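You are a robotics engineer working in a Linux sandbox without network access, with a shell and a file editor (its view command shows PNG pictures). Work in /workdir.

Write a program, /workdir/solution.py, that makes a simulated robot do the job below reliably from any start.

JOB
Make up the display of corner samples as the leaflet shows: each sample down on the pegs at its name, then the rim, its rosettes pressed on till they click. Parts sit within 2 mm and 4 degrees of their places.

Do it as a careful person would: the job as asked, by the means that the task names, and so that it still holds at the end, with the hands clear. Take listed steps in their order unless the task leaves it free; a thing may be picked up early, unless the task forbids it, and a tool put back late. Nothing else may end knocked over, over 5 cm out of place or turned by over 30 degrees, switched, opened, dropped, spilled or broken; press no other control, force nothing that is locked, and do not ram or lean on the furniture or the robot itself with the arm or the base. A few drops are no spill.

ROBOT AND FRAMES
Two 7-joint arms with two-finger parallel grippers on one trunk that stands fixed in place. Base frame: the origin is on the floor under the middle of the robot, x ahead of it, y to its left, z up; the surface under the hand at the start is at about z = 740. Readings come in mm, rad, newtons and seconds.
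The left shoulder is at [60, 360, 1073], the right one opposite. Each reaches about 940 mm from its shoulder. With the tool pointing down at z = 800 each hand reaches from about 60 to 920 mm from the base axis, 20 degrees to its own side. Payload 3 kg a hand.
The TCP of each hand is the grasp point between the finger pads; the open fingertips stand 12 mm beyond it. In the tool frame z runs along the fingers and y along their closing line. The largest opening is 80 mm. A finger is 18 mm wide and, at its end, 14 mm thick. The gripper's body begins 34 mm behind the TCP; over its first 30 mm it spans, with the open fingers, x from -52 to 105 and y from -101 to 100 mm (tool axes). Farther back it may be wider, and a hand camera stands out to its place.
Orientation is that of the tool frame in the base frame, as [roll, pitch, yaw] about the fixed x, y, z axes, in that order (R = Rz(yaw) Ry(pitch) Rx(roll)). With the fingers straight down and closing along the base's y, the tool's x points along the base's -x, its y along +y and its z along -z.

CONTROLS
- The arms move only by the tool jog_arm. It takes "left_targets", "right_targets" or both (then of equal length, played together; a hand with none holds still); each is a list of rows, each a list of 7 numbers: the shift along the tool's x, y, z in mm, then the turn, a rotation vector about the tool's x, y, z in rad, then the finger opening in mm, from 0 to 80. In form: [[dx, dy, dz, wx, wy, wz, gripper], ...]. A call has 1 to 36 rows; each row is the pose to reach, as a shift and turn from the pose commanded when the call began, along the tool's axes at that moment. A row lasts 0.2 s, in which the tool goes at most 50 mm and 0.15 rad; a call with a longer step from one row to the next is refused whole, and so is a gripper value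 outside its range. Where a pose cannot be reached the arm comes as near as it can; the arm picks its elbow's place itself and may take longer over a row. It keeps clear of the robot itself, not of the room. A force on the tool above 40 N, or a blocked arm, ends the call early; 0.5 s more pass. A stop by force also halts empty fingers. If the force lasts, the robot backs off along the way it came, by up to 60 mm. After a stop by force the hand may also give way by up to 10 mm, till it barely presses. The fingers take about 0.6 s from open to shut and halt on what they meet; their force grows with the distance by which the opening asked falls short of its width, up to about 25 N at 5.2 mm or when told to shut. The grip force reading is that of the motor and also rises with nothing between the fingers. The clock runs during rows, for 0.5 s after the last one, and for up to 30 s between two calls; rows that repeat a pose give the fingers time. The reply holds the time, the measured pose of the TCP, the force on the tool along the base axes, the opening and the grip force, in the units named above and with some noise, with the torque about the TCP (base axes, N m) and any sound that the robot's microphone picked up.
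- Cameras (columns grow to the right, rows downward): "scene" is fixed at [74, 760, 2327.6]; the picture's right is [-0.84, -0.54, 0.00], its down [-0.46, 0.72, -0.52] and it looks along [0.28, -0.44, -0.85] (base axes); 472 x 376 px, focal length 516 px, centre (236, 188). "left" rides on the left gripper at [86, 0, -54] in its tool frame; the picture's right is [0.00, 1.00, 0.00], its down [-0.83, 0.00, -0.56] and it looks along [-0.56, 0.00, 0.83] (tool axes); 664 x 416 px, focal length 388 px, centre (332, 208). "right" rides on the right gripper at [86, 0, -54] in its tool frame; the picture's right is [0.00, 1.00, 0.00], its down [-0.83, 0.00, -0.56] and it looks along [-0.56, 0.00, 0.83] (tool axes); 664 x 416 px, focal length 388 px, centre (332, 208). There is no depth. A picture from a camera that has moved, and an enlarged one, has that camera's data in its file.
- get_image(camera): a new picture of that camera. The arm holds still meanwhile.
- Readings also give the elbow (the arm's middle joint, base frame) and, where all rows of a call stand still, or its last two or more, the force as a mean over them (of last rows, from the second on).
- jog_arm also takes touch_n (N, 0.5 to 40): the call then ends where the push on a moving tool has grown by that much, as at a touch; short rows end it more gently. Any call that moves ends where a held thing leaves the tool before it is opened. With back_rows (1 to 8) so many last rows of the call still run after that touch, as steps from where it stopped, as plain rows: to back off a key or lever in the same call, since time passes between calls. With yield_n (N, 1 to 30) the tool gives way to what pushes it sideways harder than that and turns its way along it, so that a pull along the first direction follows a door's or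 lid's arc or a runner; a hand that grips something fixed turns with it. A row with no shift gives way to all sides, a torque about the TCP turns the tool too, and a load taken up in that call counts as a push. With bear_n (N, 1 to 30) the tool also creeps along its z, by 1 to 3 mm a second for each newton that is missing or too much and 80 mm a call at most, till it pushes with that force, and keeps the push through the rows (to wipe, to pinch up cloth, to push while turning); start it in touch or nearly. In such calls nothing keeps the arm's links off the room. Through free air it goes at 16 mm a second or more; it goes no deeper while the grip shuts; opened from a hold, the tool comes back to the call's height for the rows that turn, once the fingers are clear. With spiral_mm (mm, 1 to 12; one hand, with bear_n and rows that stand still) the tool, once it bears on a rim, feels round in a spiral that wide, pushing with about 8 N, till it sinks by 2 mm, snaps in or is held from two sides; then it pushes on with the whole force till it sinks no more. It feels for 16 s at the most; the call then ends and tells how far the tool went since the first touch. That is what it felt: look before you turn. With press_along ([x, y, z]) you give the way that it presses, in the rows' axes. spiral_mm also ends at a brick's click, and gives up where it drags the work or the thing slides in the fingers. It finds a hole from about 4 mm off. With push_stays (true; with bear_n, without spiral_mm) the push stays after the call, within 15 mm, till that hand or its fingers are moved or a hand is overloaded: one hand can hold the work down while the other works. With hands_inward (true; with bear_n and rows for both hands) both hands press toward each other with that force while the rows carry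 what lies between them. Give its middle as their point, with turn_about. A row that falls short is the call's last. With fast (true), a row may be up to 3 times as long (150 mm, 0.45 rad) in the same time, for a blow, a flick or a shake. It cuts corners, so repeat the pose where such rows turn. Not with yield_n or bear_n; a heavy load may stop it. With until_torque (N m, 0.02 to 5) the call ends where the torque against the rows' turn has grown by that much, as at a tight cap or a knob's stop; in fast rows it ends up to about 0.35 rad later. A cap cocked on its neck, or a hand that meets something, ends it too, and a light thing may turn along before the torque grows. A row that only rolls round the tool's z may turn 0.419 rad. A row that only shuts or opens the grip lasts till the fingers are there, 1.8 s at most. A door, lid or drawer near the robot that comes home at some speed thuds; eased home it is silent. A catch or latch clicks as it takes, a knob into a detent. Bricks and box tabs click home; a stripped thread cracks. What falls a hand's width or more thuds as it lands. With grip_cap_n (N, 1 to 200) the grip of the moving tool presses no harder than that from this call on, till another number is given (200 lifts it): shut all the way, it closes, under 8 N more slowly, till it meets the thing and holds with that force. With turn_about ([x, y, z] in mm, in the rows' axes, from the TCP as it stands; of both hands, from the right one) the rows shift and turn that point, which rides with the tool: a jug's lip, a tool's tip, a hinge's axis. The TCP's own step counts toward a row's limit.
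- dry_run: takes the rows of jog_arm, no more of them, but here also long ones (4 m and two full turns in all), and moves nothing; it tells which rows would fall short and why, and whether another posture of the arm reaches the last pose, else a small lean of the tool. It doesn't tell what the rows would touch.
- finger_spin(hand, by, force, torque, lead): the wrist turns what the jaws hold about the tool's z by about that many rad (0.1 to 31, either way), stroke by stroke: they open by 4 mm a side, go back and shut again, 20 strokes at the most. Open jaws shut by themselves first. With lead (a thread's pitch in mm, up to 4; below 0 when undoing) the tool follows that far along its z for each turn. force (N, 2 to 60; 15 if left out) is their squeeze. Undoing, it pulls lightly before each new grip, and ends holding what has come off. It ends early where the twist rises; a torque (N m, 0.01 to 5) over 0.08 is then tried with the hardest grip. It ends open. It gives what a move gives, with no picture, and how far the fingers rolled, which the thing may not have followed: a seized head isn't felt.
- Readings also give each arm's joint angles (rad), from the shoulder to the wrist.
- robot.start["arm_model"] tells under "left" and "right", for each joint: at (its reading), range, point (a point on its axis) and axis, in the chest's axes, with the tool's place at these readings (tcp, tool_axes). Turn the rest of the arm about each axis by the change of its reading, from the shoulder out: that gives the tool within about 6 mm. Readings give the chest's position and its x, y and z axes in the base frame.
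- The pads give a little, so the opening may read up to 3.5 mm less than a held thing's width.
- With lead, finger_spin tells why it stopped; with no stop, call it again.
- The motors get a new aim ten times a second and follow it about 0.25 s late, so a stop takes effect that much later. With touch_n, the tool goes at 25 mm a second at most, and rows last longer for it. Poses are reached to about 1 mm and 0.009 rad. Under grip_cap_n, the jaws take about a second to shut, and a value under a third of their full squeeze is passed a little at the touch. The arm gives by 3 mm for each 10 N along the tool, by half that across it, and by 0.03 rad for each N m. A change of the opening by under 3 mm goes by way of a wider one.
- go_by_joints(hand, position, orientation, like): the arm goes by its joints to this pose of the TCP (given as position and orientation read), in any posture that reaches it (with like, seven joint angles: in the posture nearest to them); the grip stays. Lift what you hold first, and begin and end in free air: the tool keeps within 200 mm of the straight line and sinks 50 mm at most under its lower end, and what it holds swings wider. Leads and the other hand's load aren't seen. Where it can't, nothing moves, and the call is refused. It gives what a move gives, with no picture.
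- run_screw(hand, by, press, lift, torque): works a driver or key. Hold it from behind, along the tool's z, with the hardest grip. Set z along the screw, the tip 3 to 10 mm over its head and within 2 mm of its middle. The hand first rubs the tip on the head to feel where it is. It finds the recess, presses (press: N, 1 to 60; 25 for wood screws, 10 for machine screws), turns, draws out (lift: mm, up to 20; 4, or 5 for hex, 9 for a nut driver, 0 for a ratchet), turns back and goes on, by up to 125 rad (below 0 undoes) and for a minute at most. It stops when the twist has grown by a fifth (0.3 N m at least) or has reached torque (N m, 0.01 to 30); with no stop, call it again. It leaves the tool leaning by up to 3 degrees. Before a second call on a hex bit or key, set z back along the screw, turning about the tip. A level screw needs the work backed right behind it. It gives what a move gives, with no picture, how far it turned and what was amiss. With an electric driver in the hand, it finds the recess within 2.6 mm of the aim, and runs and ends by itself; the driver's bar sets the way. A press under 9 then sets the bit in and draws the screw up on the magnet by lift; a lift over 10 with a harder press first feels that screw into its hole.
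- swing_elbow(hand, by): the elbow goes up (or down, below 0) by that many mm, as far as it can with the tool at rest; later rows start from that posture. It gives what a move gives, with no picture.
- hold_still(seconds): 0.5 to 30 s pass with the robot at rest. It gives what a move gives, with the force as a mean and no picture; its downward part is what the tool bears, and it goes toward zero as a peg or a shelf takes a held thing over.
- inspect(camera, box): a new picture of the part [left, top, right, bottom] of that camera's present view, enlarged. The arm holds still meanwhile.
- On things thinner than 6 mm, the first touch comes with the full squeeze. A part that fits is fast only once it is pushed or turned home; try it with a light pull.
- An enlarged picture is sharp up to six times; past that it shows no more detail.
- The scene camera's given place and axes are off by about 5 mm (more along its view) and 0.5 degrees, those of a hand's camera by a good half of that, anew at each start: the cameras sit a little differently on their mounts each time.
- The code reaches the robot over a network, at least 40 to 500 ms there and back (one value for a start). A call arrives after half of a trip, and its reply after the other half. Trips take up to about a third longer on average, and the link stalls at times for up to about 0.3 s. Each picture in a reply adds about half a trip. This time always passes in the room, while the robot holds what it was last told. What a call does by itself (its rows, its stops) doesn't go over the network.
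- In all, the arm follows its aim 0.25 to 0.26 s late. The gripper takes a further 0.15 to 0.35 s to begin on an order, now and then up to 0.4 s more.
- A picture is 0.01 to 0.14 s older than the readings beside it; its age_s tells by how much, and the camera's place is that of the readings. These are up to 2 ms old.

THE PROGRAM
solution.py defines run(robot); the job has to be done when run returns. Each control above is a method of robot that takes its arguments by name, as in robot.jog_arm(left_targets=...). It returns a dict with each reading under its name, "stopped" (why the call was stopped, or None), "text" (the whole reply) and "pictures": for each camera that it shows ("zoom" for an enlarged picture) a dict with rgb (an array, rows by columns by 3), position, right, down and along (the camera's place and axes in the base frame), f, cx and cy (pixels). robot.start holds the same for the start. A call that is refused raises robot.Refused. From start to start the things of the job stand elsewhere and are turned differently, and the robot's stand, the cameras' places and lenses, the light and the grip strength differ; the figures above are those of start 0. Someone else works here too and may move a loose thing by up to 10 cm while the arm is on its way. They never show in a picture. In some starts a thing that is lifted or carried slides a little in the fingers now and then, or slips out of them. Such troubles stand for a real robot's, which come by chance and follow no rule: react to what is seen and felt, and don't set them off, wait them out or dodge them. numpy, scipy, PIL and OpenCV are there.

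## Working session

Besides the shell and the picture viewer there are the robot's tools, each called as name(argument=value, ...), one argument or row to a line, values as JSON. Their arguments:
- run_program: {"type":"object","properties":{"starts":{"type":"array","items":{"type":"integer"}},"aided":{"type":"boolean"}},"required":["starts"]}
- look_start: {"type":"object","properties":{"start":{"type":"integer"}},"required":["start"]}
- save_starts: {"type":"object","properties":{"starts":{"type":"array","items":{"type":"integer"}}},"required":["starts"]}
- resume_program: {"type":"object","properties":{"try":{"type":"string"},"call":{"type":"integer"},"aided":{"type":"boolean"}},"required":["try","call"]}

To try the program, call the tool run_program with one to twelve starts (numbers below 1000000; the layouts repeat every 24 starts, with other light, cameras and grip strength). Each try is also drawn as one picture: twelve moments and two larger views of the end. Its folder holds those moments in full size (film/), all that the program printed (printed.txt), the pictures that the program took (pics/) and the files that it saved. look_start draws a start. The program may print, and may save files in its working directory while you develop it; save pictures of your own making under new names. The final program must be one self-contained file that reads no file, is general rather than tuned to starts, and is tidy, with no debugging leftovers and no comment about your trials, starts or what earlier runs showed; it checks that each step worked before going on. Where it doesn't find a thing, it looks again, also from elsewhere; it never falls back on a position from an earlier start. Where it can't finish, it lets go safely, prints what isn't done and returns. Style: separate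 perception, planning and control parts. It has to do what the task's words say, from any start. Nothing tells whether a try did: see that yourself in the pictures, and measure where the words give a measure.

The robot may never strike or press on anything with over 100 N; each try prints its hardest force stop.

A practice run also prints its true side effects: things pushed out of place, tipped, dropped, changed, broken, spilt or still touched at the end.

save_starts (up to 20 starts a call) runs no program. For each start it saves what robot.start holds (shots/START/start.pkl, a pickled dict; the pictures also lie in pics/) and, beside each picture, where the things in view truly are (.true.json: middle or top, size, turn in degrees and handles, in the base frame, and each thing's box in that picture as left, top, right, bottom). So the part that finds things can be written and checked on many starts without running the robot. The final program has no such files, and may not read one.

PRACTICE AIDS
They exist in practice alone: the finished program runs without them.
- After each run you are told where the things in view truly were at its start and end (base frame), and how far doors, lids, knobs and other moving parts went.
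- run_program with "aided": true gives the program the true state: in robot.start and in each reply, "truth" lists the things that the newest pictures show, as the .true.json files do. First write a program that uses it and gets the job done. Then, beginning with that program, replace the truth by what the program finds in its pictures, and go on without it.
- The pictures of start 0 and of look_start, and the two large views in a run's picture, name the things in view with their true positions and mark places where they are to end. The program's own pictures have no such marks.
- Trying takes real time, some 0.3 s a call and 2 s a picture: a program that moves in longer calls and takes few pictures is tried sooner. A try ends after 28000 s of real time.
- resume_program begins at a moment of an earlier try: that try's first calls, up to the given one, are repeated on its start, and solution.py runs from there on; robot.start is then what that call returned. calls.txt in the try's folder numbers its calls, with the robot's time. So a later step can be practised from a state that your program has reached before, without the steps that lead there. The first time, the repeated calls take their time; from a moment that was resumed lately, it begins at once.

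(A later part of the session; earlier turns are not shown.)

```bash
cd /workdir; cat src/30_find.py src/35_scene.py
```

```text
# ======================================================================================
# Perception: finding the loose parts
# ======================================================================================

CELL = 2.0
ALONG_X, ALONG_Y, HOLE, WOOD = range(4)
# Outlines seen from above, as strokes (what is seen, from, to, offset, weight) about the origin.
OUTLINES = {
    "sample": [stroke for d in (ALONG_X, ALONG_Y) for stroke in (
        (d, 4, 82, 0, 1), (d, 22, 82, 18, 1), (d, 2, 16, 85, 0.7))],
    **{kind: [(WOOD, 8 - n / 2, n / 2 - 8, 0, 1)] + [stroke for s in (1, -1) for stroke in (
        (ALONG_X, 8 - n / 2, n / 2 - 8, s * 11, 1), (ALONG_Y, -8, 8, s * n / 2, 0.3),
        (HOLE, s * (n / 2 - 11), s * (n / 2 - 11), 0, 0.8))] for kind, n in RAIL_LENGTH.items()},
}
UNSEEN = 0.35
LEAST_QUALITY, MOST_MISS, MOST_COST = 0.42, 5.0, -3.0     # for a sighting to count


def soften(values, half):
    return values ** 2 / (values ** 2 + half ** 2)


def spot_map(channel, inner, outer):
    """By how much the disc round each cell exceeds nearly all of a ring round it."""
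    disc = cv2.GaussianBlur(channel, (0, 0), inner / CELL)
    smooth = cv2.GaussianBlur(channel, (0, 0), 0.6)
    ring = [np.roll(smooth, np.rint(p[:2]).astype(int), (0, 1)) for p in circle(0, 0, 0, outer / CELL, 12)]
    return np.maximum(disc - np.sort(ring, axis=0)[-2], 0)


def edge_maps(values):
    """How plainly each cell lies on or beside an edge along x, and one along y."""
    slopes = [cv2.Sobel(values, -1, 1 - axis, axis, ksize=1) for axis in (0, 1)]
    maps = []
    for axis in (0, 1):
        across, along = (np.sqrt(cv2.transform(cv2.blur(slope, (1, 5) if axis == 0 else (5, 1)) ** 2,
                                               np.ones((1, 3))))
                         for slope in (slopes[axis], slopes[1 - axis]))
        strength = soften(np.maximum(across - 2 * along, 0), 0.1)
        maps.append(cv2.dilate(strength, np.ones((1, 3) if axis == 0 else (3, 1))))
    return maps


def outline_score(sums, strokes, quarter, pad):
    """The mean over the strokes, turned by so many quarter turns, for the origin at each cell."""
    rows, columns = np.array(sums[0][0].shape) - 2 * pad
    turn = np.linalg.matrix_power([[0, -1], [1, 0]], quarter)
    score = 0
    for kind, start, end, offset, weight in strokes:
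        ends = np.array([(start, offset), (end, offset)])[:, ::-1 if kind == ALONG_Y else 1] @ turn.T
        low, high = np.sort(np.rint(ends / CELL).astype(int), axis=0) + pad
        axis = (quarter + (kind == ALONG_Y)) % 2
        table = sums[axis if kind < HOLE else kind][axis]
        low[axis] -= 1
        total = [table[i:i + rows, j:j + columns] for i, j in (low, high)]
        score = score + (total[1] - total[0]) * (weight / (high[axis] - low[axis]))
    return score / sum(stroke[4] for stroke in strokes)


def peaks(score, least, apart):
    tops = (score > least) & (score >= cv2.dilate(score, np.ones((apart, apart))))
    return np.argwhere(tops)


def outline_hints(view, kinds, z):
    """Places on the level z where the view shows such outlines: (score, kind, pose)."""
    if not kinds:
        return []
    grid = grid_under(view, z, CELL)
    values, valid = top_view(view, grid, z)
    holes = cv2.dilate(soften(spot_map(-values[..., 0], 1.2, 7), 0.15), np.ones((5, 5)))
    marks = np.array([holes, np.clip(4 * warmth(values) - 1, 0, 1), valid], np.float32)
    size, pad = int(np.hypot(*grid.shape)), int(RAIL_LENGTH["long"] / 2 / CELL) + 3
    hints = []
    for angle in np.arange(0, 90, 2 if set(kinds) & set(RAIL_LENGTH) else 5) * DEG:
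        turn = pose(turn=angle * UP)[:2, :2]
        origin = np.array(grid.shape) / 2 - turn @ [size / 2, size / 2]
        warp = np.c_[turn[::-1, ::-1], origin[::-1]]
        turned, holes, wood, known = (
            cv2.warpAffine(image, warp, (size, size), flags=cv2.WARP_INVERSE_MAP | cv2.INTER_LINEAR)
            for image in (values, *marks))
        known = cv2.erode(known, np.ones((5, 5))) > 0.99
        maps = [np.where(known, m, np.float32(UNSEEN)) for m in (*edge_maps(turned), holes, wood)]
        sums = [[np.pad(m, pad, constant_values=UNSEEN).cumsum(axis) for axis in (0, 1)] for m in maps]
        for kind in kinds:
            for quarter in range(4 if kind == "sample" else 2):
                score = outline_score(sums, OUTLINES[kind], quarter, pad).astype(np.float32)
                for cell in peaks(score, 0.6, 7):
                    x, y = grid.low + (turn @ cell + origin) * CELL
                    hints.append((score[tuple(cell)], kind,
                                  flat_pose(x, y, z, angle + quarter * np.pi / 2)))
    return hints


def rosette_hints(view, z):
    """Places on the level z where the view shows a small patch as yellow as brass."""
    grid = grid_under(view, z, CELL)
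    values, valid = top_view(view, grid, z)
    yellow = np.where(valid, -values[..., 2], np.median(-values[..., 2][valid]))
    score = soften(spot_map(yellow, 5, 17), 0.12) * valid
    return [(score[tuple(cell)], "rosette", flat_pose(*grid.low + cell * CELL, z, 0))
            for cell in peaks(score, 0.35, 7)]


def covered_share(shape, where, other_shape, other_where):
    """How much of one shape lies within the other's outline, seen from above."""
    local = apply(inverse(other_where) @ where, shape.skin)[:, None, :2]
    inside = np.abs(local - other_shape.boxes[:, :2]) < other_shape.boxes[:, 3:5]
    return inside.all(2).any(1).mean()


def best_views(shape, where, views):
    """The few views that show the shape largest and most fully."""
    points = apply(where, shape.skin)
    middle = points.mean(0)
    shares = [view.sees(points).mean() for view in views]
    worth = [share * view.f * (view.eye - middle)[2] / np.sum((view.eye - middle) ** 2)
             for view, share in zip(views, shares)]
    return [views[k] for k in np.argsort(worth)[::-1][:4] if shares[k] > 0.3]


def resting_fit(name, guesses, views, hulls, slack):
    """The fit of a part that lies flat as in one of the guesses or, failing that, leans."""
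    shape = SHAPES[name]
    lever = np.abs(shape.points - shape.middle).max(0)
    turn = 0 if name == "rosette" else min(slack / lever[0], 0.15)
    fits = [fit_shape(shape, guess, views, [slack, slack, 0, 0, 0, turn], hulls) for guess in guesses]
    flat = max(fits, key=lambda fit: fit.quality)
    roll, pitch = min(6 / lever[1], 0.25), min(8 / lever[0], 0.25)
    starts = [flat.pose]
    if name in RAIL_LENGTH:
        starts += [raised(flat.pose, 4) @ pose(shape.middle, (angle, 0, 0)) @ pose(-shape.middle)
                   for angle in (-0.45, 0.45)]
    leaning = max((fit_shape(shape, start, views, [4, 4, 5, roll, pitch, turn / 2], hulls,
                             frame=start @ pose(shape.middle)) for start in starts),
                  key=lambda fit: fit.quality)
    off_level = np.ptp(apply(leaning.pose, shape.skin)[:, 2] - apply(flat.pose, shape.skin)[:, 2]) > 3
    off_level |= abs(leaning.pose[2, 3] - flat.pose[2, 3]) > 4
    return leaning if off_level and leaning.quality > flat.quality + 0.04 else flat


def colour_miss(name, colour):
    """How unlike the part's own colour this one is; glare and shade count for little."""
    own = np.array(COLOURS[name])
    vivid = np.clip(colour[1:] @ own[1:] / (own[1:] @ own[1:] + 0.01), 0.7, 1.3)
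    return np.linalg.norm([(colour[0] - own[0]) / 0.3, (vivid - 1) / 0.4,
                           *(colour[1:] - vivid * own[1:]) / 0.1])


# ======================================================================================
# Perception: the scene
# ======================================================================================

@dataclass(eq=False)
class Part:
    name: str
    pose: np.ndarray = None      # None while its place is unknown
    place: int = None            # which of its places on the board it sits in

    @property
    def shape(self):
        return SHAPES[self.name]

    @property
    def middle(self):
        return apply(self.pose, self.shape.middle)

    def corners(self, margin=0.0):
        return [apply(self.pose, box_corners(b, margin)) for b in self.shape.boxes]


def strongest_step(points, values, frame, span, width):
    """The straight line, nearly across the frame's x, beyond which the values rise most.

    Gives the rise, and a frame on the line whose x points beyond it.
    """
    best = (0.0, None)
    edges = np.arange(span[0] - width, span[1] + width + 1)
    for angle in np.arange(-8, 8.1, 0.5) * DEG:
        turned = frame @ pose(turn=angle * UP)
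        x = (points - turned[:3, 3]) @ turned[:3, 0]
        count, total = (np.r_[0, np.histogram(x, edges, weights=w)[0].cumsum()] for w in (None, values))
        means = (total[width:] - total[:-width]) / (count[width:] - count[:-width] + 30 * width)
        rise = means[width:] - means[:-width]
        if rise.max() > best[0]:
            best = (rise.max(), turned @ pose((span[0] + rise.argmax(), 0, 0)))
    return best


class Scene:
    """What is known of the table and the things on it."""

    TALL = 1500.0

    def __init__(self, board):
        self.board = board
        self.table = board[2, 3] - BOARD_THICKNESS
        self.parts = [Part(name) for name in KIT]
        self.grid = Grid(board[:2, 3] - (560, 800), board[:2, 3] + (420, 800), 1.0)
        self.floor = np.full(self.grid.shape, np.inf, np.float32)   # lowest height seen, over the table
        self.fixed = np.zeros(self.grid.shape, np.float32)          # leaflet and walls
        self.table_colour = None

    def known(self, without=()):
        return [part for part in self.parts if part.pose is not None and part not in without]

    def missing(self):
        return [part for part in self.parts if part.pose is None]

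    def hulls_round(self, name, where, without=()):
        """The hulls of the parts that lie near enough to hide some of this one."""
        own = apply(where, SHAPES[name].skin[::5])
        return [planes for part in self.known(without)
                if cdist(own, apply(part.pose, part.shape.skin[::5])).min() < 50
                for planes in world_hulls(part.shape, part.pose)]

    def levels_at(self, point):
        """The heights at which something may lie flat there."""
        beyond = (np.abs(apply(inverse(self.board), point)[:2]) - BOARD.boxes[0, 3:5]).max()
        on_board = [self.board[2, 3] + h for h in (0, PEG_HEIGHT, RAIL_HEIGHT, 20)] if beyond < 10 else []
        return on_board + ([self.table, self.table + TRAY_HEIGHT] if beyond > -10 else [])

    # ---- the parts

    def refit(self, part, views, slack=4.0):
        """Measures the part again. Tells whether it still is about where it was."""
        views = best_views(part.shape, part.pose, views)
        if not views:
            return False
        hulls = self.hulls_round(part.name, part.pose, [part])
        levels = sorted(self.levels_at(part.middle), key=lambda z: abs(z - part.pose[2, 3]))[:2]
        guesses = [flat_pose(*part.pose[:2, 3], z, yaw_of(part.pose)) for z in levels]
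        fit = resting_fit(part.name, guesses + [part.pose] * int(tilt_of(part.pose) > 0.05),
                          views, hulls, slack)
        colour = skin_colour(part.shape, fit.pose, views, hulls)
        if fit.quality < LEAST_QUALITY or colour is None or colour_miss(part.name, colour) > MOST_MISS:
            return False
        part.pose = fit.pose
        return True

    def is_taken(self, kind, where):
        """Whether a known part, or the board's own pattern, accounts for that outline."""
        shape = SHAPES["black" if kind == "sample" else kind]
        others = [(part.shape, part.pose, 0.3) for part in self.known()
                  if where[2, 3] < part.pose[2, 3] + 12]
        if kind != "rosette":
            others += [(SHAPES[name], self.board @ seats[0], 0.7)
                       for name in set(KIT) - {"rosette"} for seats in seats_of(name)]
        middle = apply(where, shape.middle)
        return (self.fixed[tuple(self.cells(middle))] > self.table + 5
                or any(covered_share(shape, where, *other[:2]) > other[2] for other in others))

    def sightings(self, kind, hints, views, count):
        """Fits the best hints. Gives, for each thing found, its fit and misfit under each name."""
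        names = sorted({part.name for part in self.missing() if kind_of(part.name) == kind})
        first = "black" if "black" in names else names[0]
        shape, tried, found = SHAPES[first], [], []
        for _, where, view in sorted(hints, key=lambda hint: -hint[0]):
            where = raised(where, -10)
            if any(covered_share(shape, where, shape, other) > 0.75 for other in tried):
                continue
            if len(tried) == count:
                break
            if self.is_taken(kind, where):
                continue
            tried.append(where)
            middle = apply(where, shape.middle)
            ray = (middle - view.eye) / (middle - view.eye)[2]
            guesses = [pose(ray * (z - where[2, 3])) @ where for z in self.levels_at(middle)]
            chosen, hulls = best_views(shape, where, views), self.hulls_round(first, where)
            fit = resting_fit(first, guesses, chosen, hulls, 7.0)
            colour = skin_colour(shape, fit.pose, chosen, hulls)
            if colour is not None:
                fits = {name: fit_shape(SHAPES[name], fit.pose, chosen, [1, 1, 0, 0, 0, 0.01], hulls)
                        for name in names if colour_miss(name, colour) < MOST_MISS}
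                found.append({name: (fit, colour_miss(name, colour) - 12 * fit.quality)
                              for name, fit in fits.items() if fit.quality > LEAST_QUALITY})
        return [names for names in found if names]

    def search(self, views):
        """Looks for the missing parts in these views."""
        z = self.table + 18
        kinds = [kind for kind in (*OUTLINES, "rosette")
                 if any(kind_of(part.name) == kind for part in self.missing())]
        hints = [(*hint, view) for view in views for hint in
                 outline_hints(view, [kind for kind in kinds if kind in OUTLINES], z)
                 + (rosette_hints(view, z) if "rosette" in kinds else [])]
        for kind in kinds:
            wanted = [part for part in self.missing() if kind_of(part.name) == kind]
            own = [(score, where, view) for score, what, where, view in hints if what == kind]
            found = self.sightings(kind, own, views, len(wanted) + 7)
            self.name_sightings(wanted, found)

    def name_sightings(self, wanted, found):
        """Gives each wanted part the sighting that suits it, no two in the same spot."""
        apart = []
        for names in found:
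            name = min(names, key=lambda n: names[n][1])
            apart.append((names[name][1], SHAPES[name], names[name][0].pose, names))
        apart.sort(key=lambda entry: entry[0])
        kept = []
        for _, shape, where, names in apart:
            if all(covered_share(shape, where, *other[:2]) < 0.3 for other in kept):
                kept.append((shape, where, names))
        costs = np.array([[names.get(part.name, (None, 99))[1] for *_, names in kept] for part in wanted])
        for i, j in zip(*linear_sum_assignment(costs)):
            if costs[i, j] < MOST_COST:
                wanted[i].pose = kept[j][2][wanted[i].name][0].pose

    # ---- the table, the leaflet and the walls

    def cells(self, points):
        index = np.rint(self.grid.index(points)).astype(int)
        return np.moveaxis(np.clip(index, 0, np.array(self.grid.shape) - 1), -1, 0)

    def table_samples(self, views):
        """Points on the table's level and what the views show there."""
        points, values = [], []
        for view in views:
            grid = grid_under(view, self.table, 1.7)
            seen, valid = top_view(view, grid, self.table)
            points.append(grid.points(self.table)[valid])
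            values.append(seen[valid])
        return np.vstack(points), np.vstack(values)

    def find_surroundings(self, views):
        """The table's colour in front of the board, the leaflet behind it, and walls beside it."""
        points, values = self.table_samples(views)
        x, y, _ = apply(inverse(self.board), points).T
        self.table_colour = np.median(values[(x < -165) & (x > -260) & (abs(y) < 250)], axis=0)
        values = values - self.table_colour
        cells = self.grid.points(self.table)
        behind = (x > POST_X) & (abs(y) < 2 * POST_Y)
        paper = (values[:, 1:].sum(1) > 0.1) & (warmth(values) < 0.3) & (values[:, 0] > -0.2)
        middle = behind & (abs(y) < POST_Y)
        rise, foot = strongest_step(points[middle], paper[middle] * 1.0, self.board, (165, 380), 10)
        if rise > 0.25:
            depth, along, _ = apply(inverse(foot), points[behind & paper]).T
            along = along[(depth > 2) & (depth < 10)]
            centre = max(range(-120, 120, 2), key=lambda c: (abs(along - c) < LEAFLET_WIDTH / 2).sum())
            self.leaflet = foot @ pose((0, centre, 0))
            depth, along, _ = np.moveaxis(apply(inverse(self.leaflet), cells), -1, 0)
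            height = np.minimum(depth / np.tan(LEAFLET_LEAN), LEAFLET_HEIGHT * np.cos(LEAFLET_LEAN))
            self.fixed[:] = np.where((depth > 0) & (abs(along) < LEAFLET_WIDTH / 2 + 4),
                                     self.table + height, 0)
        plain = (np.abs(values[:, 1:]).max(1) < 0.15) & (x < POST_X + 100)
        self.walls = []
        for side in (1, -1):
            outer = plain & (side * y > 2 * POST_Y)
            rise, foot = strongest_step(points[outer], -warmth(values[outer]),
                                        self.board @ pose(turn=side * np.pi / 2 * UP), (450, 750), 20)
            if rise > 0.02:
                self.walls.append((rise, foot))
                self.fixed[apply(inverse(foot), cells)[..., 0] > 0] = self.TALL
        self.fixed[-1] = self.TALL

    def read_floor(self, views):
        """Notes where the views show bare table, a tray, or something else that may stand tall."""
        covers = [corners for part in self.known() for corners in part.corners(0.5)]
        for view in views:
            values, valid = top_view(view, self.grid, self.table, covers)
            values -= self.table_colour
            valid &= np.linalg.norm(self.grid.points(view.eye[2]) - view.eye, axis=2) < 1.2 * (view.eye[2] - self.table)
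            bare = (abs(warmth(values) + 0.04) < 0.2) & (abs(values[..., 1:].sum(2)) < 0.14)
            tall = cv2.morphologyEx((warmth(values) < -0.3).astype(np.uint8), cv2.MORPH_OPEN, np.ones((15, 15)))
            height = np.where(cv2.medianBlur(bare.astype(np.uint8), 3), 0, np.where(tall, 50, TRAY_HEIGHT))
            self.floor = np.where(valid, np.minimum(self.floor, height), self.floor).astype(np.float32)

    def heights(self, without=()):
        """The height of the topmost thing at each cell of the grid."""
        heights = np.where(np.isfinite(self.floor), self.floor, TRAY_HEIGHT).astype(np.float32)
        heights += self.table
        for part in self.known():
            if part.pose[2, 3] < self.table + 2:
                for corners in part.corners(1.5):
                    self.grid.fill(heights, corners, self.table)
        solids = [apply(self.board, box_corners(b)) for b in BOARD.boxes]
        solids += [corners for part in self.known(without) for corners in part.corners()]
        for corners in sorted(solids, key=lambda corners: corners[:, 2].max()):
            self.grid.fill(heights, corners, corners[:, 2].max())
        return np.maximum(heights, self.fixed)
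```

```bash
cd /workdir; cat src/40_reach.py src/50_arm.py dev/xbase.py dev/lib.py dev/t_scene.py dev/mk.sh
```

```text
# ======================================================================================
# Planning: what a hand can reach
# ======================================================================================

SIDES = ("left", "right")
SIDE_SIGN = {"left": 1, "right": -1}            # which way along y each arm stands
DOWN = np.diag([-1.0, 1.0, -1.0, 1.0])          # the tool with its fingers straight down
WRIST_BACK, WRIST_ASIDE, WRIST_REACH = 207.0, 88.0, 719.0
TWIST_RANGE = (-119 * DEG, 209 * DEG)


def tool_pose(position, yaw, lean=(0, 0, 0)):
    """The tool pointing down, turned by yaw and then leant by a level rotation vector."""
    return pose(position, lean) @ pose(turn=yaw * UP) @ DOWN


def lean_and_yaw(tool):
    axis = np.cross(-UP, tool[:3, 2])
    lean = unit(axis) * np.arctan2(np.linalg.norm(axis), -tool[2, 2])
    return lean, yaw_of(pose(turn=-lean) @ tool @ DOWN)


@dataclass
class Reach:
    """One arm's range. Its twist is the tool's yaw, counted inward from the arm's heading."""
    side: str
    shoulder: np.ndarray

    def heading(self, tool):
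        x, y, _ = tool[:3, 3] - WRIST_BACK * tool[:3, 2] - self.shoulder
        return np.arctan2(y, x)

    def twist(self, tool, near=np.mean(TWIST_RANGE)):
        return nearest_angle(SIDE_SIGN[self.side] * (self.heading(tool) - lean_and_yaw(tool)[1]), near)

    def yaw(self, tool, near=np.mean(TWIST_RANGE)):
        """The tool's yaw with as many whole turns as the wrist has there."""
        return self.heading(tool) - SIDE_SIGN[self.side] * self.twist(tool, near)

    def spare(self, tool):
        """How far inside the arm's range the pose lies; a degree of twist counts as 1 mm."""
        to_shoulder = self.shoulder - (tool[:3, 3] - WRIST_BACK * tool[:3, 2])
        along = to_shoulder @ tool[:3, 2]
        aside = np.sqrt(to_shoulder @ to_shoulder - along ** 2) - WRIST_ASIDE
        twist = self.twist(tool)
        return min(WRIST_REACH - np.hypot(along, aside), aside - 150,
                   (twist - TWIST_RANGE[0]) / DEG, (TWIST_RANGE[1] - twist) / DEG)


# ======================================================================================
# Control: one arm
# ======================================================================================

class Link:
    """The robot and its newest readings."""

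    def __init__(self, robot):
        self.robot, self.readings = robot, dict(robot.start)

    def call(self, control, **arguments):
        reply = getattr(self.robot, control)(**arguments)
        self.readings.update(reply)
        return reply


class Arm:
    MAX_ROWS, MAX_TURN = 19, 0.13

    def __init__(self, link, side):
        self.link, self.side = link, side
        shoulder = np.array(link.readings["arm_model"][side]["point"][0])
        self.reach = Reach(side, link.readings["chest position"]
                           + shoulder @ np.array(link.readings["chest axes"]))
        self.opening = float(np.clip(self.gap, 0, 80))
        self.camera = camera_from([(self.pose, stated_camera(link.readings["pictures"][side]))])

    def reading(self, name):
        return np.array(self.link.readings[f"{self.side}_{name}"], float)

    @property
    def pose(self):
        return pose(self.reading("position"),
                    Rotation.from_euler("xyz", self.reading("orientation")).as_rotvec())

    @property
    def gap(self):
        return float(self.reading("finger_gap"))

    def miss(self, target):
        """How far the tool is from the target, in mm and rad."""
        error = inverse(self.pose) @ target
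        return np.linalg.norm(error[:3, 3]), np.linalg.norm(turn_of(error))

    def jog(self, poses, **options):
        steps = [inverse(self.pose) @ where for where in poses]
        rows = [[*map(float, np.r_[step[:3, 3], turn_of(step)]), self.opening] for step in steps]
        return self.link.call("jog_arm", **{f"{self.side}_targets": rows}, **options)

    def path_to(self, target, step):
        """Poses on the straight way there, turning the way that the wrist's range allows."""
        start = self.pose
        ends = [np.r_[where[:3, 3], yaw, lean_and_yaw(where)[0]] for where, yaw in (
            (start, self.reach.yaw(start, -self.reading("joint angles")[6])),
            (target, self.reach.yaw(target)))]
        change = ends[1] - ends[0]
        turn = abs(change[3]) + np.linalg.norm(change[4:])
        count = int(max(np.linalg.norm(change[:3]) / step, turn / self.MAX_TURN)) + 1
        return [tool_pose(v[:3], v[3], v[4:]) for v in np.linspace(*ends, count + 1)[1:]]

    def move(self, target, opening=None, step=40.0, rest=1, **options):
        """Goes straight to the target and rests there for some rows. Gives the last reply."""
        if opening is not None:
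            self.opening = float(opening)
        for _ in range(6):
            path = self.path_to(target, step)
            last = len(path) <= self.MAX_ROWS
            reply = self.jog(path + [target] * rest if last else path[:self.MAX_ROWS], **options)
            if last or reply["stopped"]:
                break
        return reply

    def align(self, target, tolerance=0.3):
        """Takes out what a move has left over. Tells whether the tool is at the target."""
        for _ in range(4):
            shift, turn = self.miss(target)
            if shift < tolerance and turn < tolerance / 100:
                return True
            if self.move(target, step=10, rest=3, touch_n=10)["stopped"]:
                return False
        shift, turn = self.miss(target)
        return shift < 1.2 and turn < 0.012

    def set_fingers(self, opening):
        """Opens or shuts the fingers and waits till they have come to rest."""
        self.opening = float(opening)
        for _ in range(4):
            self.link.call("jog_arm", **{f"{self.side}_targets": [[0.0] * 6 + [self.opening]] * 2})
            if abs(self.gap - opening) < 1.5 or self.reading("gripper_force") > 10:
                break

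    def look(self, zoom=None):
        """A view from the hand's camera; zoom is a box of its picture to enlarge."""
        if zoom is None:
            picture = self.link.call("get_image", camera=self.side)["pictures"][self.side]
        else:
            picture = self.link.call("inspect", camera=self.side, box=zoom)["pictures"]["zoom"]
        return View(picture, self.camera, self.gap)


import pickle
np.set_printoptions(precision=2,suppress=True,linewidth=190)
LOG=[]
ALIAS={'brown':'walnut','purple':'plum','beige':'pine'}
def tpose(t):
    n=t['name'].split()[0]; n=ALIAS.get(n,n); c=np.array(t['centre']); y=t['yaw']*DEG
    if 'sample' in t['name']:
        return n,flat_pose(c[0],c[1],t['foot_top_z'][0] if not t['tilt'] else c[2]-9,y)@pose((-42.5,-42.5,0))
    if 'rail' in t['name']: return n,flat_pose(c[0],c[1],c[2]-7,y)
    return 'rosette',flat_pose(c[0],c[1],c[2]-7,0)
def look_pose(a,t,d,yaw=0,pitch=0):
    T=pose(turn=yaw*DEG*UP)@pose(turn=(0,pitch*DEG,0))@DOWN
    T[:3,3]=np.array(t)-apply(T@a.camera.mount,(0,0,d)); return T
def pic(a,tag,zoom=None):
    v=a.look(zoom); LOG.append((tag,a.side,v)); return v
def show(a,tag,r=None):
    print(tag,a.link.readings['time_s'],a.pose[:3,3],round(lean_and_yaw(a.pose)[1]/DEG,1),'F',a.reading('contact_force'),'T',a.reading('ft_torque'),'gap',a.gap,a.reading('gripper_force'),r and [r['stopped']]+[l for l in r['text'].split('\n') if not l.startswith(('left_','right_','chest','time','truth'))][:4])
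def dump():
    pickle.dump([(t,s,dict(rgb=v.rgb.astype(np.uint8),position=v.stated[:3,3],right=v.stated[:3,0],down=v.stated[:3,1],along=v.stated[:3,2],f=v.f,cx=v.centre[0],cy=v.centre[1]),dict(gap=v.gap,cam=v.camera.__dict__)) for t,s,v in LOG],open('log.pkl','wb'))
def setup(robot):
    link=Link(robot); A={s:Arm(link,s) for s in SIDES}
    home={s:tool_pose((400,400*SIDE_SIGN[s],1080),0) for s in SIDES}
    A['left'].move(home['left']); V=[]; b=None
    for s in ('right','left'):
        a=A[s]; k=-SIDE_SIGN[s]; pairs=[]
        def v(*args):
            a.move(look_pose(a,*args),rest=6); w=pic(a,'cal'); link.call('hold_still',seconds=.5); pairs.append((a.pose,w.stated)); V.append(w); return w
        w=v([660,-70-110*k,750],430,0,15)
        if b is None: b=find_board([w],754.5).pose
        bx,by=b[:2,3]
        v([bx-15,by-45*k,750],210,-45*k,0); v([bx-15,by-45*k,750],250,90*k,22); v([bx-50,by-45*k,750],190,150*k,0)
        c=camera_from(pairs); a.camera.mount,a.camera.shift=c.mount,c.shift
        a.move(home[s])
    for w in V: w.update()
    b,rms,n=calibrate(V,b); print('board',b[:3,3],yaw_of(b)/DEG,rms,n)
    return link,A,home,b
def fitp(name,g,views,spread,tag='',**k):
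    f=fit_shape(SHAPES[name],g,views,spread,**k); d=inverse(g)@f.pose
    print('  fit',tag,name,apply(f.pose,SHAPES[name].middle)-apply(g,SHAPES[name].middle),turn_of(d)/DEG,round(f.quality,2),int(f.seen),f.doubt*[1,1,1,57,57,57]); return f.pose
_call=Link.call
def call(self,control,**k):
    r=_call(self,control,**k); self.n=getattr(self,'n',0)+1
    x={a:b for a,b in r.items() if not a.startswith(('left_','right_','chest','time','truth','pictures','text','stopped','stops so','left joints','right joints'))}
    if (r.get('stopped') and 'as much as was asked' not in r['stopped']) or (x and control=='jog_arm' and not all('stopped' in a for a in x)): print('   !!',self.n,r.get('time_s'),r.get('stopped'),x)
    return r
Link.call=call
def zoomat(a,v,p,w,tag):
    u=v.project(np.array(p,float)); h=w*416/664; u=np.clip(u,[w/2,h/2],[664-w/2,416-h/2])
    return pic(a,tag,[int(x) for x in (u[0]-w/2,u[1]-h/2,u[0]+w/2,u[1]+h/2)])
import sys,glob,pickle,time,json
src=''.join(open(f).read() for f in sorted(glob.glob('/workdir/src/[0-9]*.py')))
open('/tmp/sol_mod.py','w').write(src); sys.path.insert(0,'/tmp')
from sol_mod import *
import sol_mod as S
from PIL import Image
from mos import mosaic
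from truth import truth
np.set_printoptions(precision=2,suppress=True,linewidth=190)
def save(im,n='m'): Image.fromarray(im).save(f'/workdir/view/{n}.png')
def L(r): return pickle.load(open(f'/workdir/runs/{r}/log.pkl','rb'))
ALIAS={'brown':'walnut','purple':'plum','beige':'pine'}
def tpose(t):
    n=t['name'].split()[0]; n=ALIAS.get(n,n); c=np.array(t['centre']); y=t['yaw']*DEG
    if 'sample' in t['name']:
        return n,flat_pose(c[0],c[1],t['foot_top_z'][0] if not t['tilt'] else c[2]-9,y)@pose((-42.5,-42.5,0))
    if 'rail' in t['name']: return n,flat_pose(c[0],c[1],c[2]-7,y)
    return 'rosette',flat_pose(c[0],c[1],c[2]-7,0)
def tool_of(st,h):
    m=np.eye(4); m[:3,:3]=Rotation.from_euler('xyz',st[h+'_orientation']).as_matrix(); m[:3,3]=st[h+'_position']; return m
def draw(view,items,k=2,hulls=(),crop=None):
    im=cv2.resize(np.clip(view.rgb,0,255).astype(np.uint8),None,fx=k,fy=k,interpolation=cv2.INTER_CUBIC)
    for sh,w,*lab in items:
        s=EdgeScan(view,sh,w,hulls,2)
        if not s.count: continue
        pl,wo=s.match(np.zeros(s.count),max(.8,.4*np.median(s.scale)))
        for p,q in zip(s.pixels,wo): cv2.circle(im,tuple(np.rint((p*k-.5)*16).astype(int)),14,(0,255,0) if q>.4 else (255,0,0),-1,cv2.LINE_AA,4)
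    im=im[::-1,::-1].copy()
    for sh,w,*lab in items:
        if lab: cv2.putText(im,lab[0],tuple(((view.size-view.project(apply(w,sh.middle)))*k).astype(int)),0,.3+.1*k,(255,255,0),1,cv2.LINE_AA)
    return im
def views(r):
    out=[]
    for t,s,p,x in L(r):
        v=View(p,Camera(**x['cam']),x['gap']); v.tag=t; out.append(v)
    return out
def resid(shape,where,vs,key,hulls=(),reach=1.5):
    G={}
    for v in vs:
        s=EdgeScan(v,shape,where,hulls,reach)
        if not s.count: continue
        pl,wo=s.match(np.zeros(s.count),max(.8,.6*np.median(s.scale)))
        rate=s.shift_rate()@where[:3,:3]
        idx=[np.flatnonzero((shape.points==q).all(1))[0] for q in s.local]
        for i,q,p,w,r,o in zip(idx,s.local,pl,wo,rate,s.outline):
            n=unit(shape.normals[i].sum(0)); k=key(q,shape.tangents[i],o)
            sg=np.sign(r@n) if abs(r@n)>.15*np.linalg.norm(r) else 0
            if k and w>.3 and sg: G.setdefault(k,[]).append(p*sg/np.linalg.norm(r))
    for k in sorted(G): print('   ',k,len(G[k]),round(np.median(G[k]),2),round(np.std(G[k]),2))
from t_hint import *
def report(sc,s):
    T=[tpose(t) for t in truth(s)]; o=[]
    for p in sc.parts:
        if p.pose is None: o.append(f'{p.name}:MISSING'); continue
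        c=[u for n,u in T if n==p.name]
        if p.name=='rosette': o.append('ros%s%s'%(np.rint(p.pose[:3,3]).astype(int),'t%d'%(tilt_of(p.pose)/DEG) if tilt_of(p.pose)>.01 else '')); continue
        if not c: continue
        d=min((p.middle-apply(u,p.shape.middle) for u in c),key=np.linalg.norm)
        if np.linalg.norm(d)>1.5 or tilt_of(p.pose)>.01: o.append(f'{p.name}{d} t{tilt_of(p.pose)/DEG:.0f}')
    return ' '.join(o)
def hmap(sc):
    h=np.clip((sc.heights()-sc.table)*5,0,255).astype(np.uint8); im=cv2.applyColorMap(h,cv2.COLORMAP_TURBO)[...,::-1].copy(); im[~np.isfinite(sc.floor)]//=2
    return im[::-1,::-1]
if __name__=='__main__':
  for s in map(int,sys.argv[1:]):
    V=sviews(s); W=[V[i] for i in (0,4,5,6,7,11,12,13)]; t0=time.time()
    sc=Scene(C[s][1]); sc.find_surroundings(W); t1=time.time(); sc.search(W); t2=time.time(); sc.read_floor(W)
    print(s,round(t1-t0),round(t2-t1),round(time.time()-t2),'leaf',(inverse(sc.board)@sc.leaflet)[:2,3],round(yaw_of(sc.leaflet)/DEG,1),'wall',[(round(r,3),round((w[1,3]-sc.board[1,3])),round(yaw_of(w)/DEG,1)) for r,w in sc.walls],report(sc,s),flush=True)
    pickle.dump(sc,open(f'/tmp/sc{s}.pkl','wb'))
#!/bin/bash
cd /workdir; cat src/[0-9]*.py "$@" > solution.py; python3 -m py_compile solution.py
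```

```bash
cd /workdir; cat dev/t_hint.py dev/t_q.py dev/truth.py dev/mos.py; cat dev/x6.py; ls runs; cat runs/009_start0/printed.txt | head -20; ls runs/009_start0
```

```text
from lib import *
C=pickle.load(open('cals.pkl','rb'))
def sviews(s):
    l=L(f'009_start{s}'); return [View(e[2],C[s][0][e[1]],80) for e in l]
def tr(s):
    T=[tpose(t) for t in truth(s) if 'ros' not in t['name']]
    return T
if __name__=='__main__':
  for s in map(int,sys.argv[1:]):
    V=sviews(s); T=tr(s); H=[]; t0=time.time()
    for i in (0,4,5,6,7,11,12,13): H+=[(*h,i) for h in outline_hints(V[i],['sample','short','long'],760)]
    print(s,len(H),round(time.time()-t0,1))
    H.sort(key=lambda h:-h[0]); keep=[]
    for sc,k,w,i in H:
        sh=SHAPES['black' if k=='sample' else k]; m=apply(w,sh.middle); per=2*np.pi if k=='sample' else np.pi
        da=lambda a,b:abs((yaw_of(a)-yaw_of(b)+per/2)%per-per/2)
        if any(k==k2 and np.linalg.norm(m-m2)<12 and da(w,w2)<.25 for _,k2,w2,m2,_ in keep): continue
        t=[n for n,u in T if (k==n or (k=='sample' and n not in RAIL_LENGTH)) and np.linalg.norm((m-apply(u,sh.middle))[:2])<10 and da(w,u)<.15]
        keep.append((sc,k,w,m,t[0] if t else '-'))
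    for k in ('sample','short','long'): print('  ',k,sum(e[1]==k for e in keep),' '.join(f'{t[:3]}{sc*100:.0f}' for sc,k2,w,m,t in [e for e in keep if e[1]==k][:24 if k=='sample' else 7]))
from t_hint import *
for s in (0,2,19):
    V=sviews(s); W=[V[i] for i in (0,4,5,6,7,11,12,13)]; T=tr(s); items=[]; o=[]
    if s==0: T+=[('rosette',flat_pose(806,267,751,0)),('rosette',flat_pose(863,192,740,0)),('rosette',flat_pose(921,-331,740,0))]
    for n,w in T:
        sh=SHAPES[n]; vs=best_views(sh,w,W)
        hulls=[p for m,u in T if u is not w and np.linalg.norm(u[:3,3]-w[:3,3])<100 for p in world_hulls(SHAPES[m],u)]
        t=0 if n=='rosette' else .03
        f=fit_shape(sh,w,vs,[3,3,0,0,0,t],hulls); f0=fit_shape(sh,w,vs,[3,3,0,0,0,t]); g=fit_shape(sh,raised(w,-11 if w[2,3]>745 else 11),vs,[8,8,0,0,0,t],hulls); h=fit_shape(sh,f.pose,vs,[4,4,5,.15,.15,t],hulls,frame=f.pose@pose(sh.middle))
        one=[fit_shape(sh,f.pose,[v],[1.5,1.5,0,0,0,t/3],hulls).quality for v in vs]
        o.append(f'{n[:4]} {f.quality:.2f}/{f0.quality:.2f} wrong {g.quality:.2f} lean {h.quality:.2f} one {np.mean(one):.2f} {skin_colour(sh,f.pose,vs,hulls)}'); items.append((sh,f.pose))
    print(s); print('\n'.join(' | '.join(o[i:i+2]) for i in range(0,len(o),2)))
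    if s==0: save(mosaic([draw(V[12],items,4)[50:1250,1250:2150],draw(V[13],items,4)[500:1664,900:1800]],2,.8))
import json,glob,pickle
def truth(s):
    T=[]
    for c in ('scene','right','left'):
        for t in json.load(open(f'/workdir/shots/{s}/pics/000_{c}.true.json'))['things']:
            if not any(u['name']==t['name'] and u['centre']==t['centre'] for u in T): T.append(t)
    return T
if __name__=='__main__':
  names=set()
  for s in range(24):
    T=truth(s)
    names|={t['name'] for t in T}
    d=pickle.load(open(f'/workdir/shots/{s}/start.pkl','rb'))
    o=f'{s:2d} '
    for t in T:
        if 'rail' in t['name'] or t['name'].split()[0] in('silver','green'):
            o+=f"{t['name'][:3]}{[int(x) for x in t['centre']]}{int(t['yaw'])}{'/t%d'%t['tilt'] if t['tilt'] else ''} "
    print(o.replace(', ',','), d['chest position'][2], d['pictures']['left']['f'])
  print(names)
import sys,pickle,numpy as np,cv2
from PIL import Image
def mosaic(ims,cols,scale=1.0):
    ims=[cv2.resize(i,None,fx=scale,fy=scale,interpolation=cv2.INTER_AREA if scale<1 else cv2.INTER_CUBIC) if scale!=1 else i for i in ims]
    ims=[np.dstack([i]*3) if i.ndim==2 else i for i in ims]
    H=max(i.shape[0] for i in ims);W=max(i.shape[1] for i in ims)
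    rows=(len(ims)+cols-1)//cols
    out=np.zeros((rows*H,cols*W,3),np.uint8)
    for k,i in enumerate(ims): out[k//cols*H:k//cols*H+i.shape[0],k%cols*W:k%cols*W+i.shape[1]]=i
    return out
if __name__=='__main__':
    L=pickle.load(open(sys.argv[1]+'/log.pkl','rb')); cols=int(sys.argv[2]); sc=float(sys.argv[3])
    idx=eval(sys.argv[4]) if len(sys.argv)>4 else range(len(L))
    ims=[]
    for i in idx:
        im=L[i][2]['rgb'][::-1,::-1].copy(); cv2.putText(im,f'{i} {L[i][0]}',(4,20),0,.7,(255,255,0),2); ims.append(im)
    Image.fromarray(mosaic(ims,cols,sc)).save('/workdir/view/m.png')
def rail(link,a,home,name,P,S):
    G=tool_pose((0,0,14.5),0); e=RAIL_LENGTH[name]/2; V=[]
    for k in (1,-1):
        a.move(look_pose(a,apply(P,(k*(e-40),0,14)),210,yaw_of(P)/DEG,15),opening=80,rest=5); V.append(pic(a,'end'))
    P=fitp(name,P,V,[4,4,0,0,0,.03])
    a.move(raised(P@G,25),opening=32,rest=3);a.align(raised(P@G,25))
    r=a.move(P@G,step=10,touch_n=6)
    a.set_fingers(0); show(a,'shut'); H=inverse(a.pose)@P
    r=a.move(raised(a.pose,60),step=15,rest=5); show(a,'lift')
    a.move(raised(S@inverse(H),60),step=25); a.move(raised(S@inverse(H),27),rest=3); v=pic(a,'over')
    Q=fitp(name,v.tool@H,[v],[.01,1,3,.005,.04,.01],'over',frame=v.tool); H=inverse(v.tool)@Q
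    print(a.align(raised(S@inverse(H),24)))
    r=a.move(raised(S@inverse(H),-2),step=4,touch_n=8); show(a,'placed'); print((S@inverse(H))[:3,3],r['stopped'])
    a.set_fingers(32); show(a,'open')
    a.move(raised(a.pose,80)); V=[]
    for k in (1,-1):
        a.move(look_pose(a,apply(S,(k*(e-40),0,14)),210,yaw_of(S)/DEG,15),opening=80,rest=5); V.append(pic(a,'after'))
    fitp(name,S,V,[2,2,2,.04,.01,.01],'after')
    a.move(home[a.side])
import builtins
def run(robot):
  try:
    globals()['print']=lambda *a:0
    link,A,home,board=setup(robot); LOG.clear()
    l,r=A['left'],A['right']
    rail(link,l,home,'short',flat_pose(654,310,751,2*DEG),board@flat_pose(0,171,0,0))
    rail(link,r,home,'long',flat_pose(680,-441,751,0),board@flat_pose(-141,0,0,90*DEG))
    a=l; V=[]; print=builtins.print; globals()['print']=print
    for t in ((760,250,750),(800,270,750)):
        a.move(look_pose(a,t,230,0,0),rest=5); V.append(pic(a,'ros'))
    P=fitp('rosette',flat_pose(806,267,751,0),V,[3,3,0,0,0,0]); G=tool_pose((0,0,15),0)
    a.move(raised(P@G,25),opening=36,rest=3);a.align(raised(P@G,25))
    r=a.move(P@G,step=10,touch_n=6); a.set_fingers(0); H=inverse(a.pose)@P
    a.move(raised(a.pose,60),step=15,rest=5)
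    S=board@flat_pose(-141,171,14,0)
    a.move(raised(S@inverse(H),50)); a.move(raised(S@inverse(H),14),rest=4); v=pic(a,'over'); v=zoomat(a,v,apply(v.tool@H,(0,0,6)),220,'z')
    H=inverse(v.tool)@fitp('rosette',v.tool@H,[v],[2,1,0,0,0,0],frame=v.tool)
    a.align(raised(S@inverse(H),10)); print((S@inverse(H))[:3,3]); T=S@inverse(H)
    r=a.move(raised(T,-2),step=3,touch_n=3); show(a,'touch')
    for n in (4,7,10,13,16,19,22):
        r=a.jog([a.pose]*8,bear_n=n); show(a,'grip bear %d'%n); v=pic(a,'press'); v=zoomat(a,v,apply(v.tool@H,(0,0,2)),220,'z%d'%n)
        if a.pose[2,3]<T[2,3]+1.5: break
    if a.pose[2,3]<T[2,3]+4.5:
      a.set_fingers(36); a.move(raised(a.pose,25),rest=4); v=pic(a,'after'); a.set_fingers(0)
      T=S@tool_pose((0,0,12.6+11.7),0); a.align(raised(T,8)); print(T[2,3]); a.move(raised(T,-2),step=2,touch_n=3); show(a,'touch')
      for n in (6,10,14,18,22,26,30):
        r=a.jog([a.pose]*8,bear_n=n); show(a,'bear %d'%n)
        if 'click' in r['text']: print(r['text'].split('chest')[-1]); break
      a.move(raised(T,25),opening=50,rest=4); v=pic(a,'after'); z=zoomat(a,v,apply(S,(0,0,6)),160,'z'); a.move(raised(a.pose,0)@pose(turn=(0,0,1)),rest=4); v2=pic(a,'after'); fitp('rosette',S,[z,v2],[2,2,5,.05,.05,0])
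  finally: dump()
002_start1
004_start0
005_start0
006_start0
007_start0
008_start0
009_start0
009_start16
009_start18
009_start19
009_start2
009_start20
009_start21
009_start22
009_start4
009_start5
009_start6
009_start7
010_start0
011_start0
012_start0
013_start0
014_start0
015_start0
016_start0
calls.txt
film
film.png
log.pkl
pics
printed.txt
ros.pkl
solution.py
```

View /workdir/start0/pics/000_scene.png

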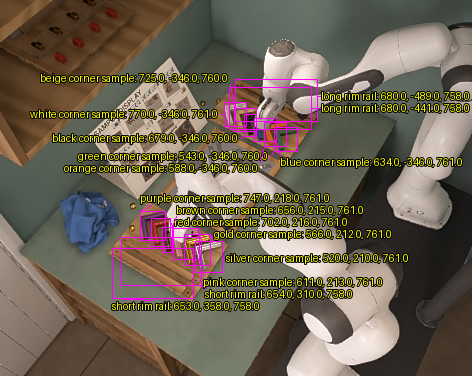

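```bash
cd /workdir; python3 dev/mos.py runs/009_start0 3 0.8 "[0,4,5,6,7,11,12,13,1]"; cd dev; python3 truth.py
```

```text
 0 gre[543,-346,760]135 sil[520,210,761]137 sho[654,310,758]2 lon[680,-441,758]0 sho[653,358,758]2 lon[680,-489,758]0  1072.9 388.2
 1 gre[543,-346,760]135 sil[524,235,761]135 sho[662,330,758]0 lon[680,-441,758]0 sho[609,427,755]-156/t6 lon[680,-489,758]0  1072.9 388.2
 2 gre[553,-252,760]135 sil[520,338,761]133 sho[662,427,758]-2 lon[691,-347,758]0 sho[680,518,747]-177 lon[734,-477,747]21  1072.9 388.2
 3 gre[542,-346,760]135 sil[527,214,761]135 sho[556,326,758]-174 lon[680,-441,758]0 sho[675,452,747]23 lon[680,-489,758]0  1072.9 388.2
 4 gre[542,-296,760]135 sil[527,264,761]135 sho[665,359,758]0 lon[680,-391,758]0 sho[675,467,753]-14/t7 lon[758,-509,747]20  1072.9 388.2
 5 gre[542,-396,760]135 sil[531,177,761]135 sho[670,271,758]0 lon[680,-491,758]0 sho[689,374,754]-26/t6 lon[606,-562,757]-11/t14  1073.0 388.2
 6 gre[540,-363,760]131 sil[435,195,750]111 sho[679,404,747]-4 lon[670,-468,758]-4 sho[644,330,758]-3 lon[725,-564,747]-4  1073.2 388.2
 7 gre[544,-471,760]139 sil[534,124,761]137 sho[677,340,747]173 lon[688,-557,758]4 sho[666,272,758]2 lon[593,-646,755]17/t10  1072.9 388.2
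 8 gre[543,-346,760]135 sil[525,271,761]131 sho[669,356,758]-4 lon[680,-441,758]0 sho[652,454,754]-22/t7 lon[742,-538,747]-178  1072.9 388.2
 9 gre[542,-346,760]135 sil[522,228,761]133 sho[662,318,758]-2 lon[680,-441,758]0 sho[664,366,758]-2 lon[669,-567,747]-6  1072.9 388.2
10 gre[542,-404,760]134 sil[523,174,761]131 sho[684,392,747]174 lon[661,-502,758]-179 sho[670,307,758]-4 lon[591,-585,754]169/t11  1073.0 388.2
11 gre[542,-346,760]135 sil[524,217,761]132 sho[666,304,758]-3 lon[680,-441,758]0 sho[669,352,758]-3 lon[643,-565,747]164  1073.1 388.2
12 gre[542,-396,760]135 sil[520,192,761]133 sho[660,283,758]-2 lon[680,-491,758]0 sho[670,369,755]12/t9 lon[680,-539,758]0  1073.1 388.2
13 gre[543,-296,760]135 sil[527,264,761]135 sho[665,359,758]0 lon[680,-391,758]0 sho[683,478,747]12 lon[682,-533,747]-6  1073.0 388.2
14 gre[545,-366,760]138 sil[532,206,761]141 sho[658,315,758]6 lon[688,-453,758]3 sho[678,438,753]159/t5 lon[690,-501,758]3  1073.0 388.2
15 gre[542,-346,760]135 sil[525,223,761]134 sho[664,315,758]-1 lon[680,-441,758]0 sho[700,428,754]-32/t5 lon[680,-489,758]0  1072.8 388.2
16 gre[542,-396,760]135 sil[527,164,761]135 sho[665,259,758]0 lon[680,-491,758]0 sho[637,397,747]-163 lon[704,-603,752]-12/t31  1072.9 388.2
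17 gre[542,-246,760]135 sil[532,321,761]133 sho[673,411,758]-2 lon[680,-341,758]0 sho[639,502,755]-163/t7 lon[621,-464,747]160  1073.1 388.2
18 gre[543,-396,760]135 sil[532,166,761]140 sho[660,273,758]5 lon[680,-491,758]0 sho[565,364,747]19 lon[810,-550,758]-2  1072.8 388.2
19 gre[453,-248,751]127/t10 sil[527,314,761]135 sho[665,409,758]0 lon[692,-358,758]0 sho[616,533,747]-170 lon[761,-461,754]-21/t6  1072.9 388.2
20 gre[547,-302,760]133 sil[527,264,761]135 sho[665,359,758]0 lon[682,-401,758]-2 sho[661,460,752]171/t32 lon[681,-449,758]-2  1073.0 388.2
21 gre[593,-296,760]135 sil[571,265,761]136 sho[707,362,758]1 lon[730,-391,758]0 sho[657,439,755]-7/t15 lon[696,-507,753]161/t6  1072.9 388.2
22 gre[540,-260,760]134 sil[526,313,761]139 sho[657,417,758]4 lon[527,-366,758]177 sho[653,525,747]1 lon[569,-446,747]0  1072.9 388.2
23 gre[542,-246,760]135 sil[527,325,761]132 sho[670,412,758]-3 lon[614,-457,747]-175 sho[635,550,747]20 lon[695,-389,758]4  1073.1 388.2
{'pink corner sample', 'brown corner sample', 'black corner sample', 'long rim rail', 'purple corner sample', 'white corner sample', 'orange corner sample', 'blue corner sample', 'silver corner sample', 'red corner sample', 'gold corner sample', 'green corner sample', 'beige corner sample', 'short rim rail'}
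```

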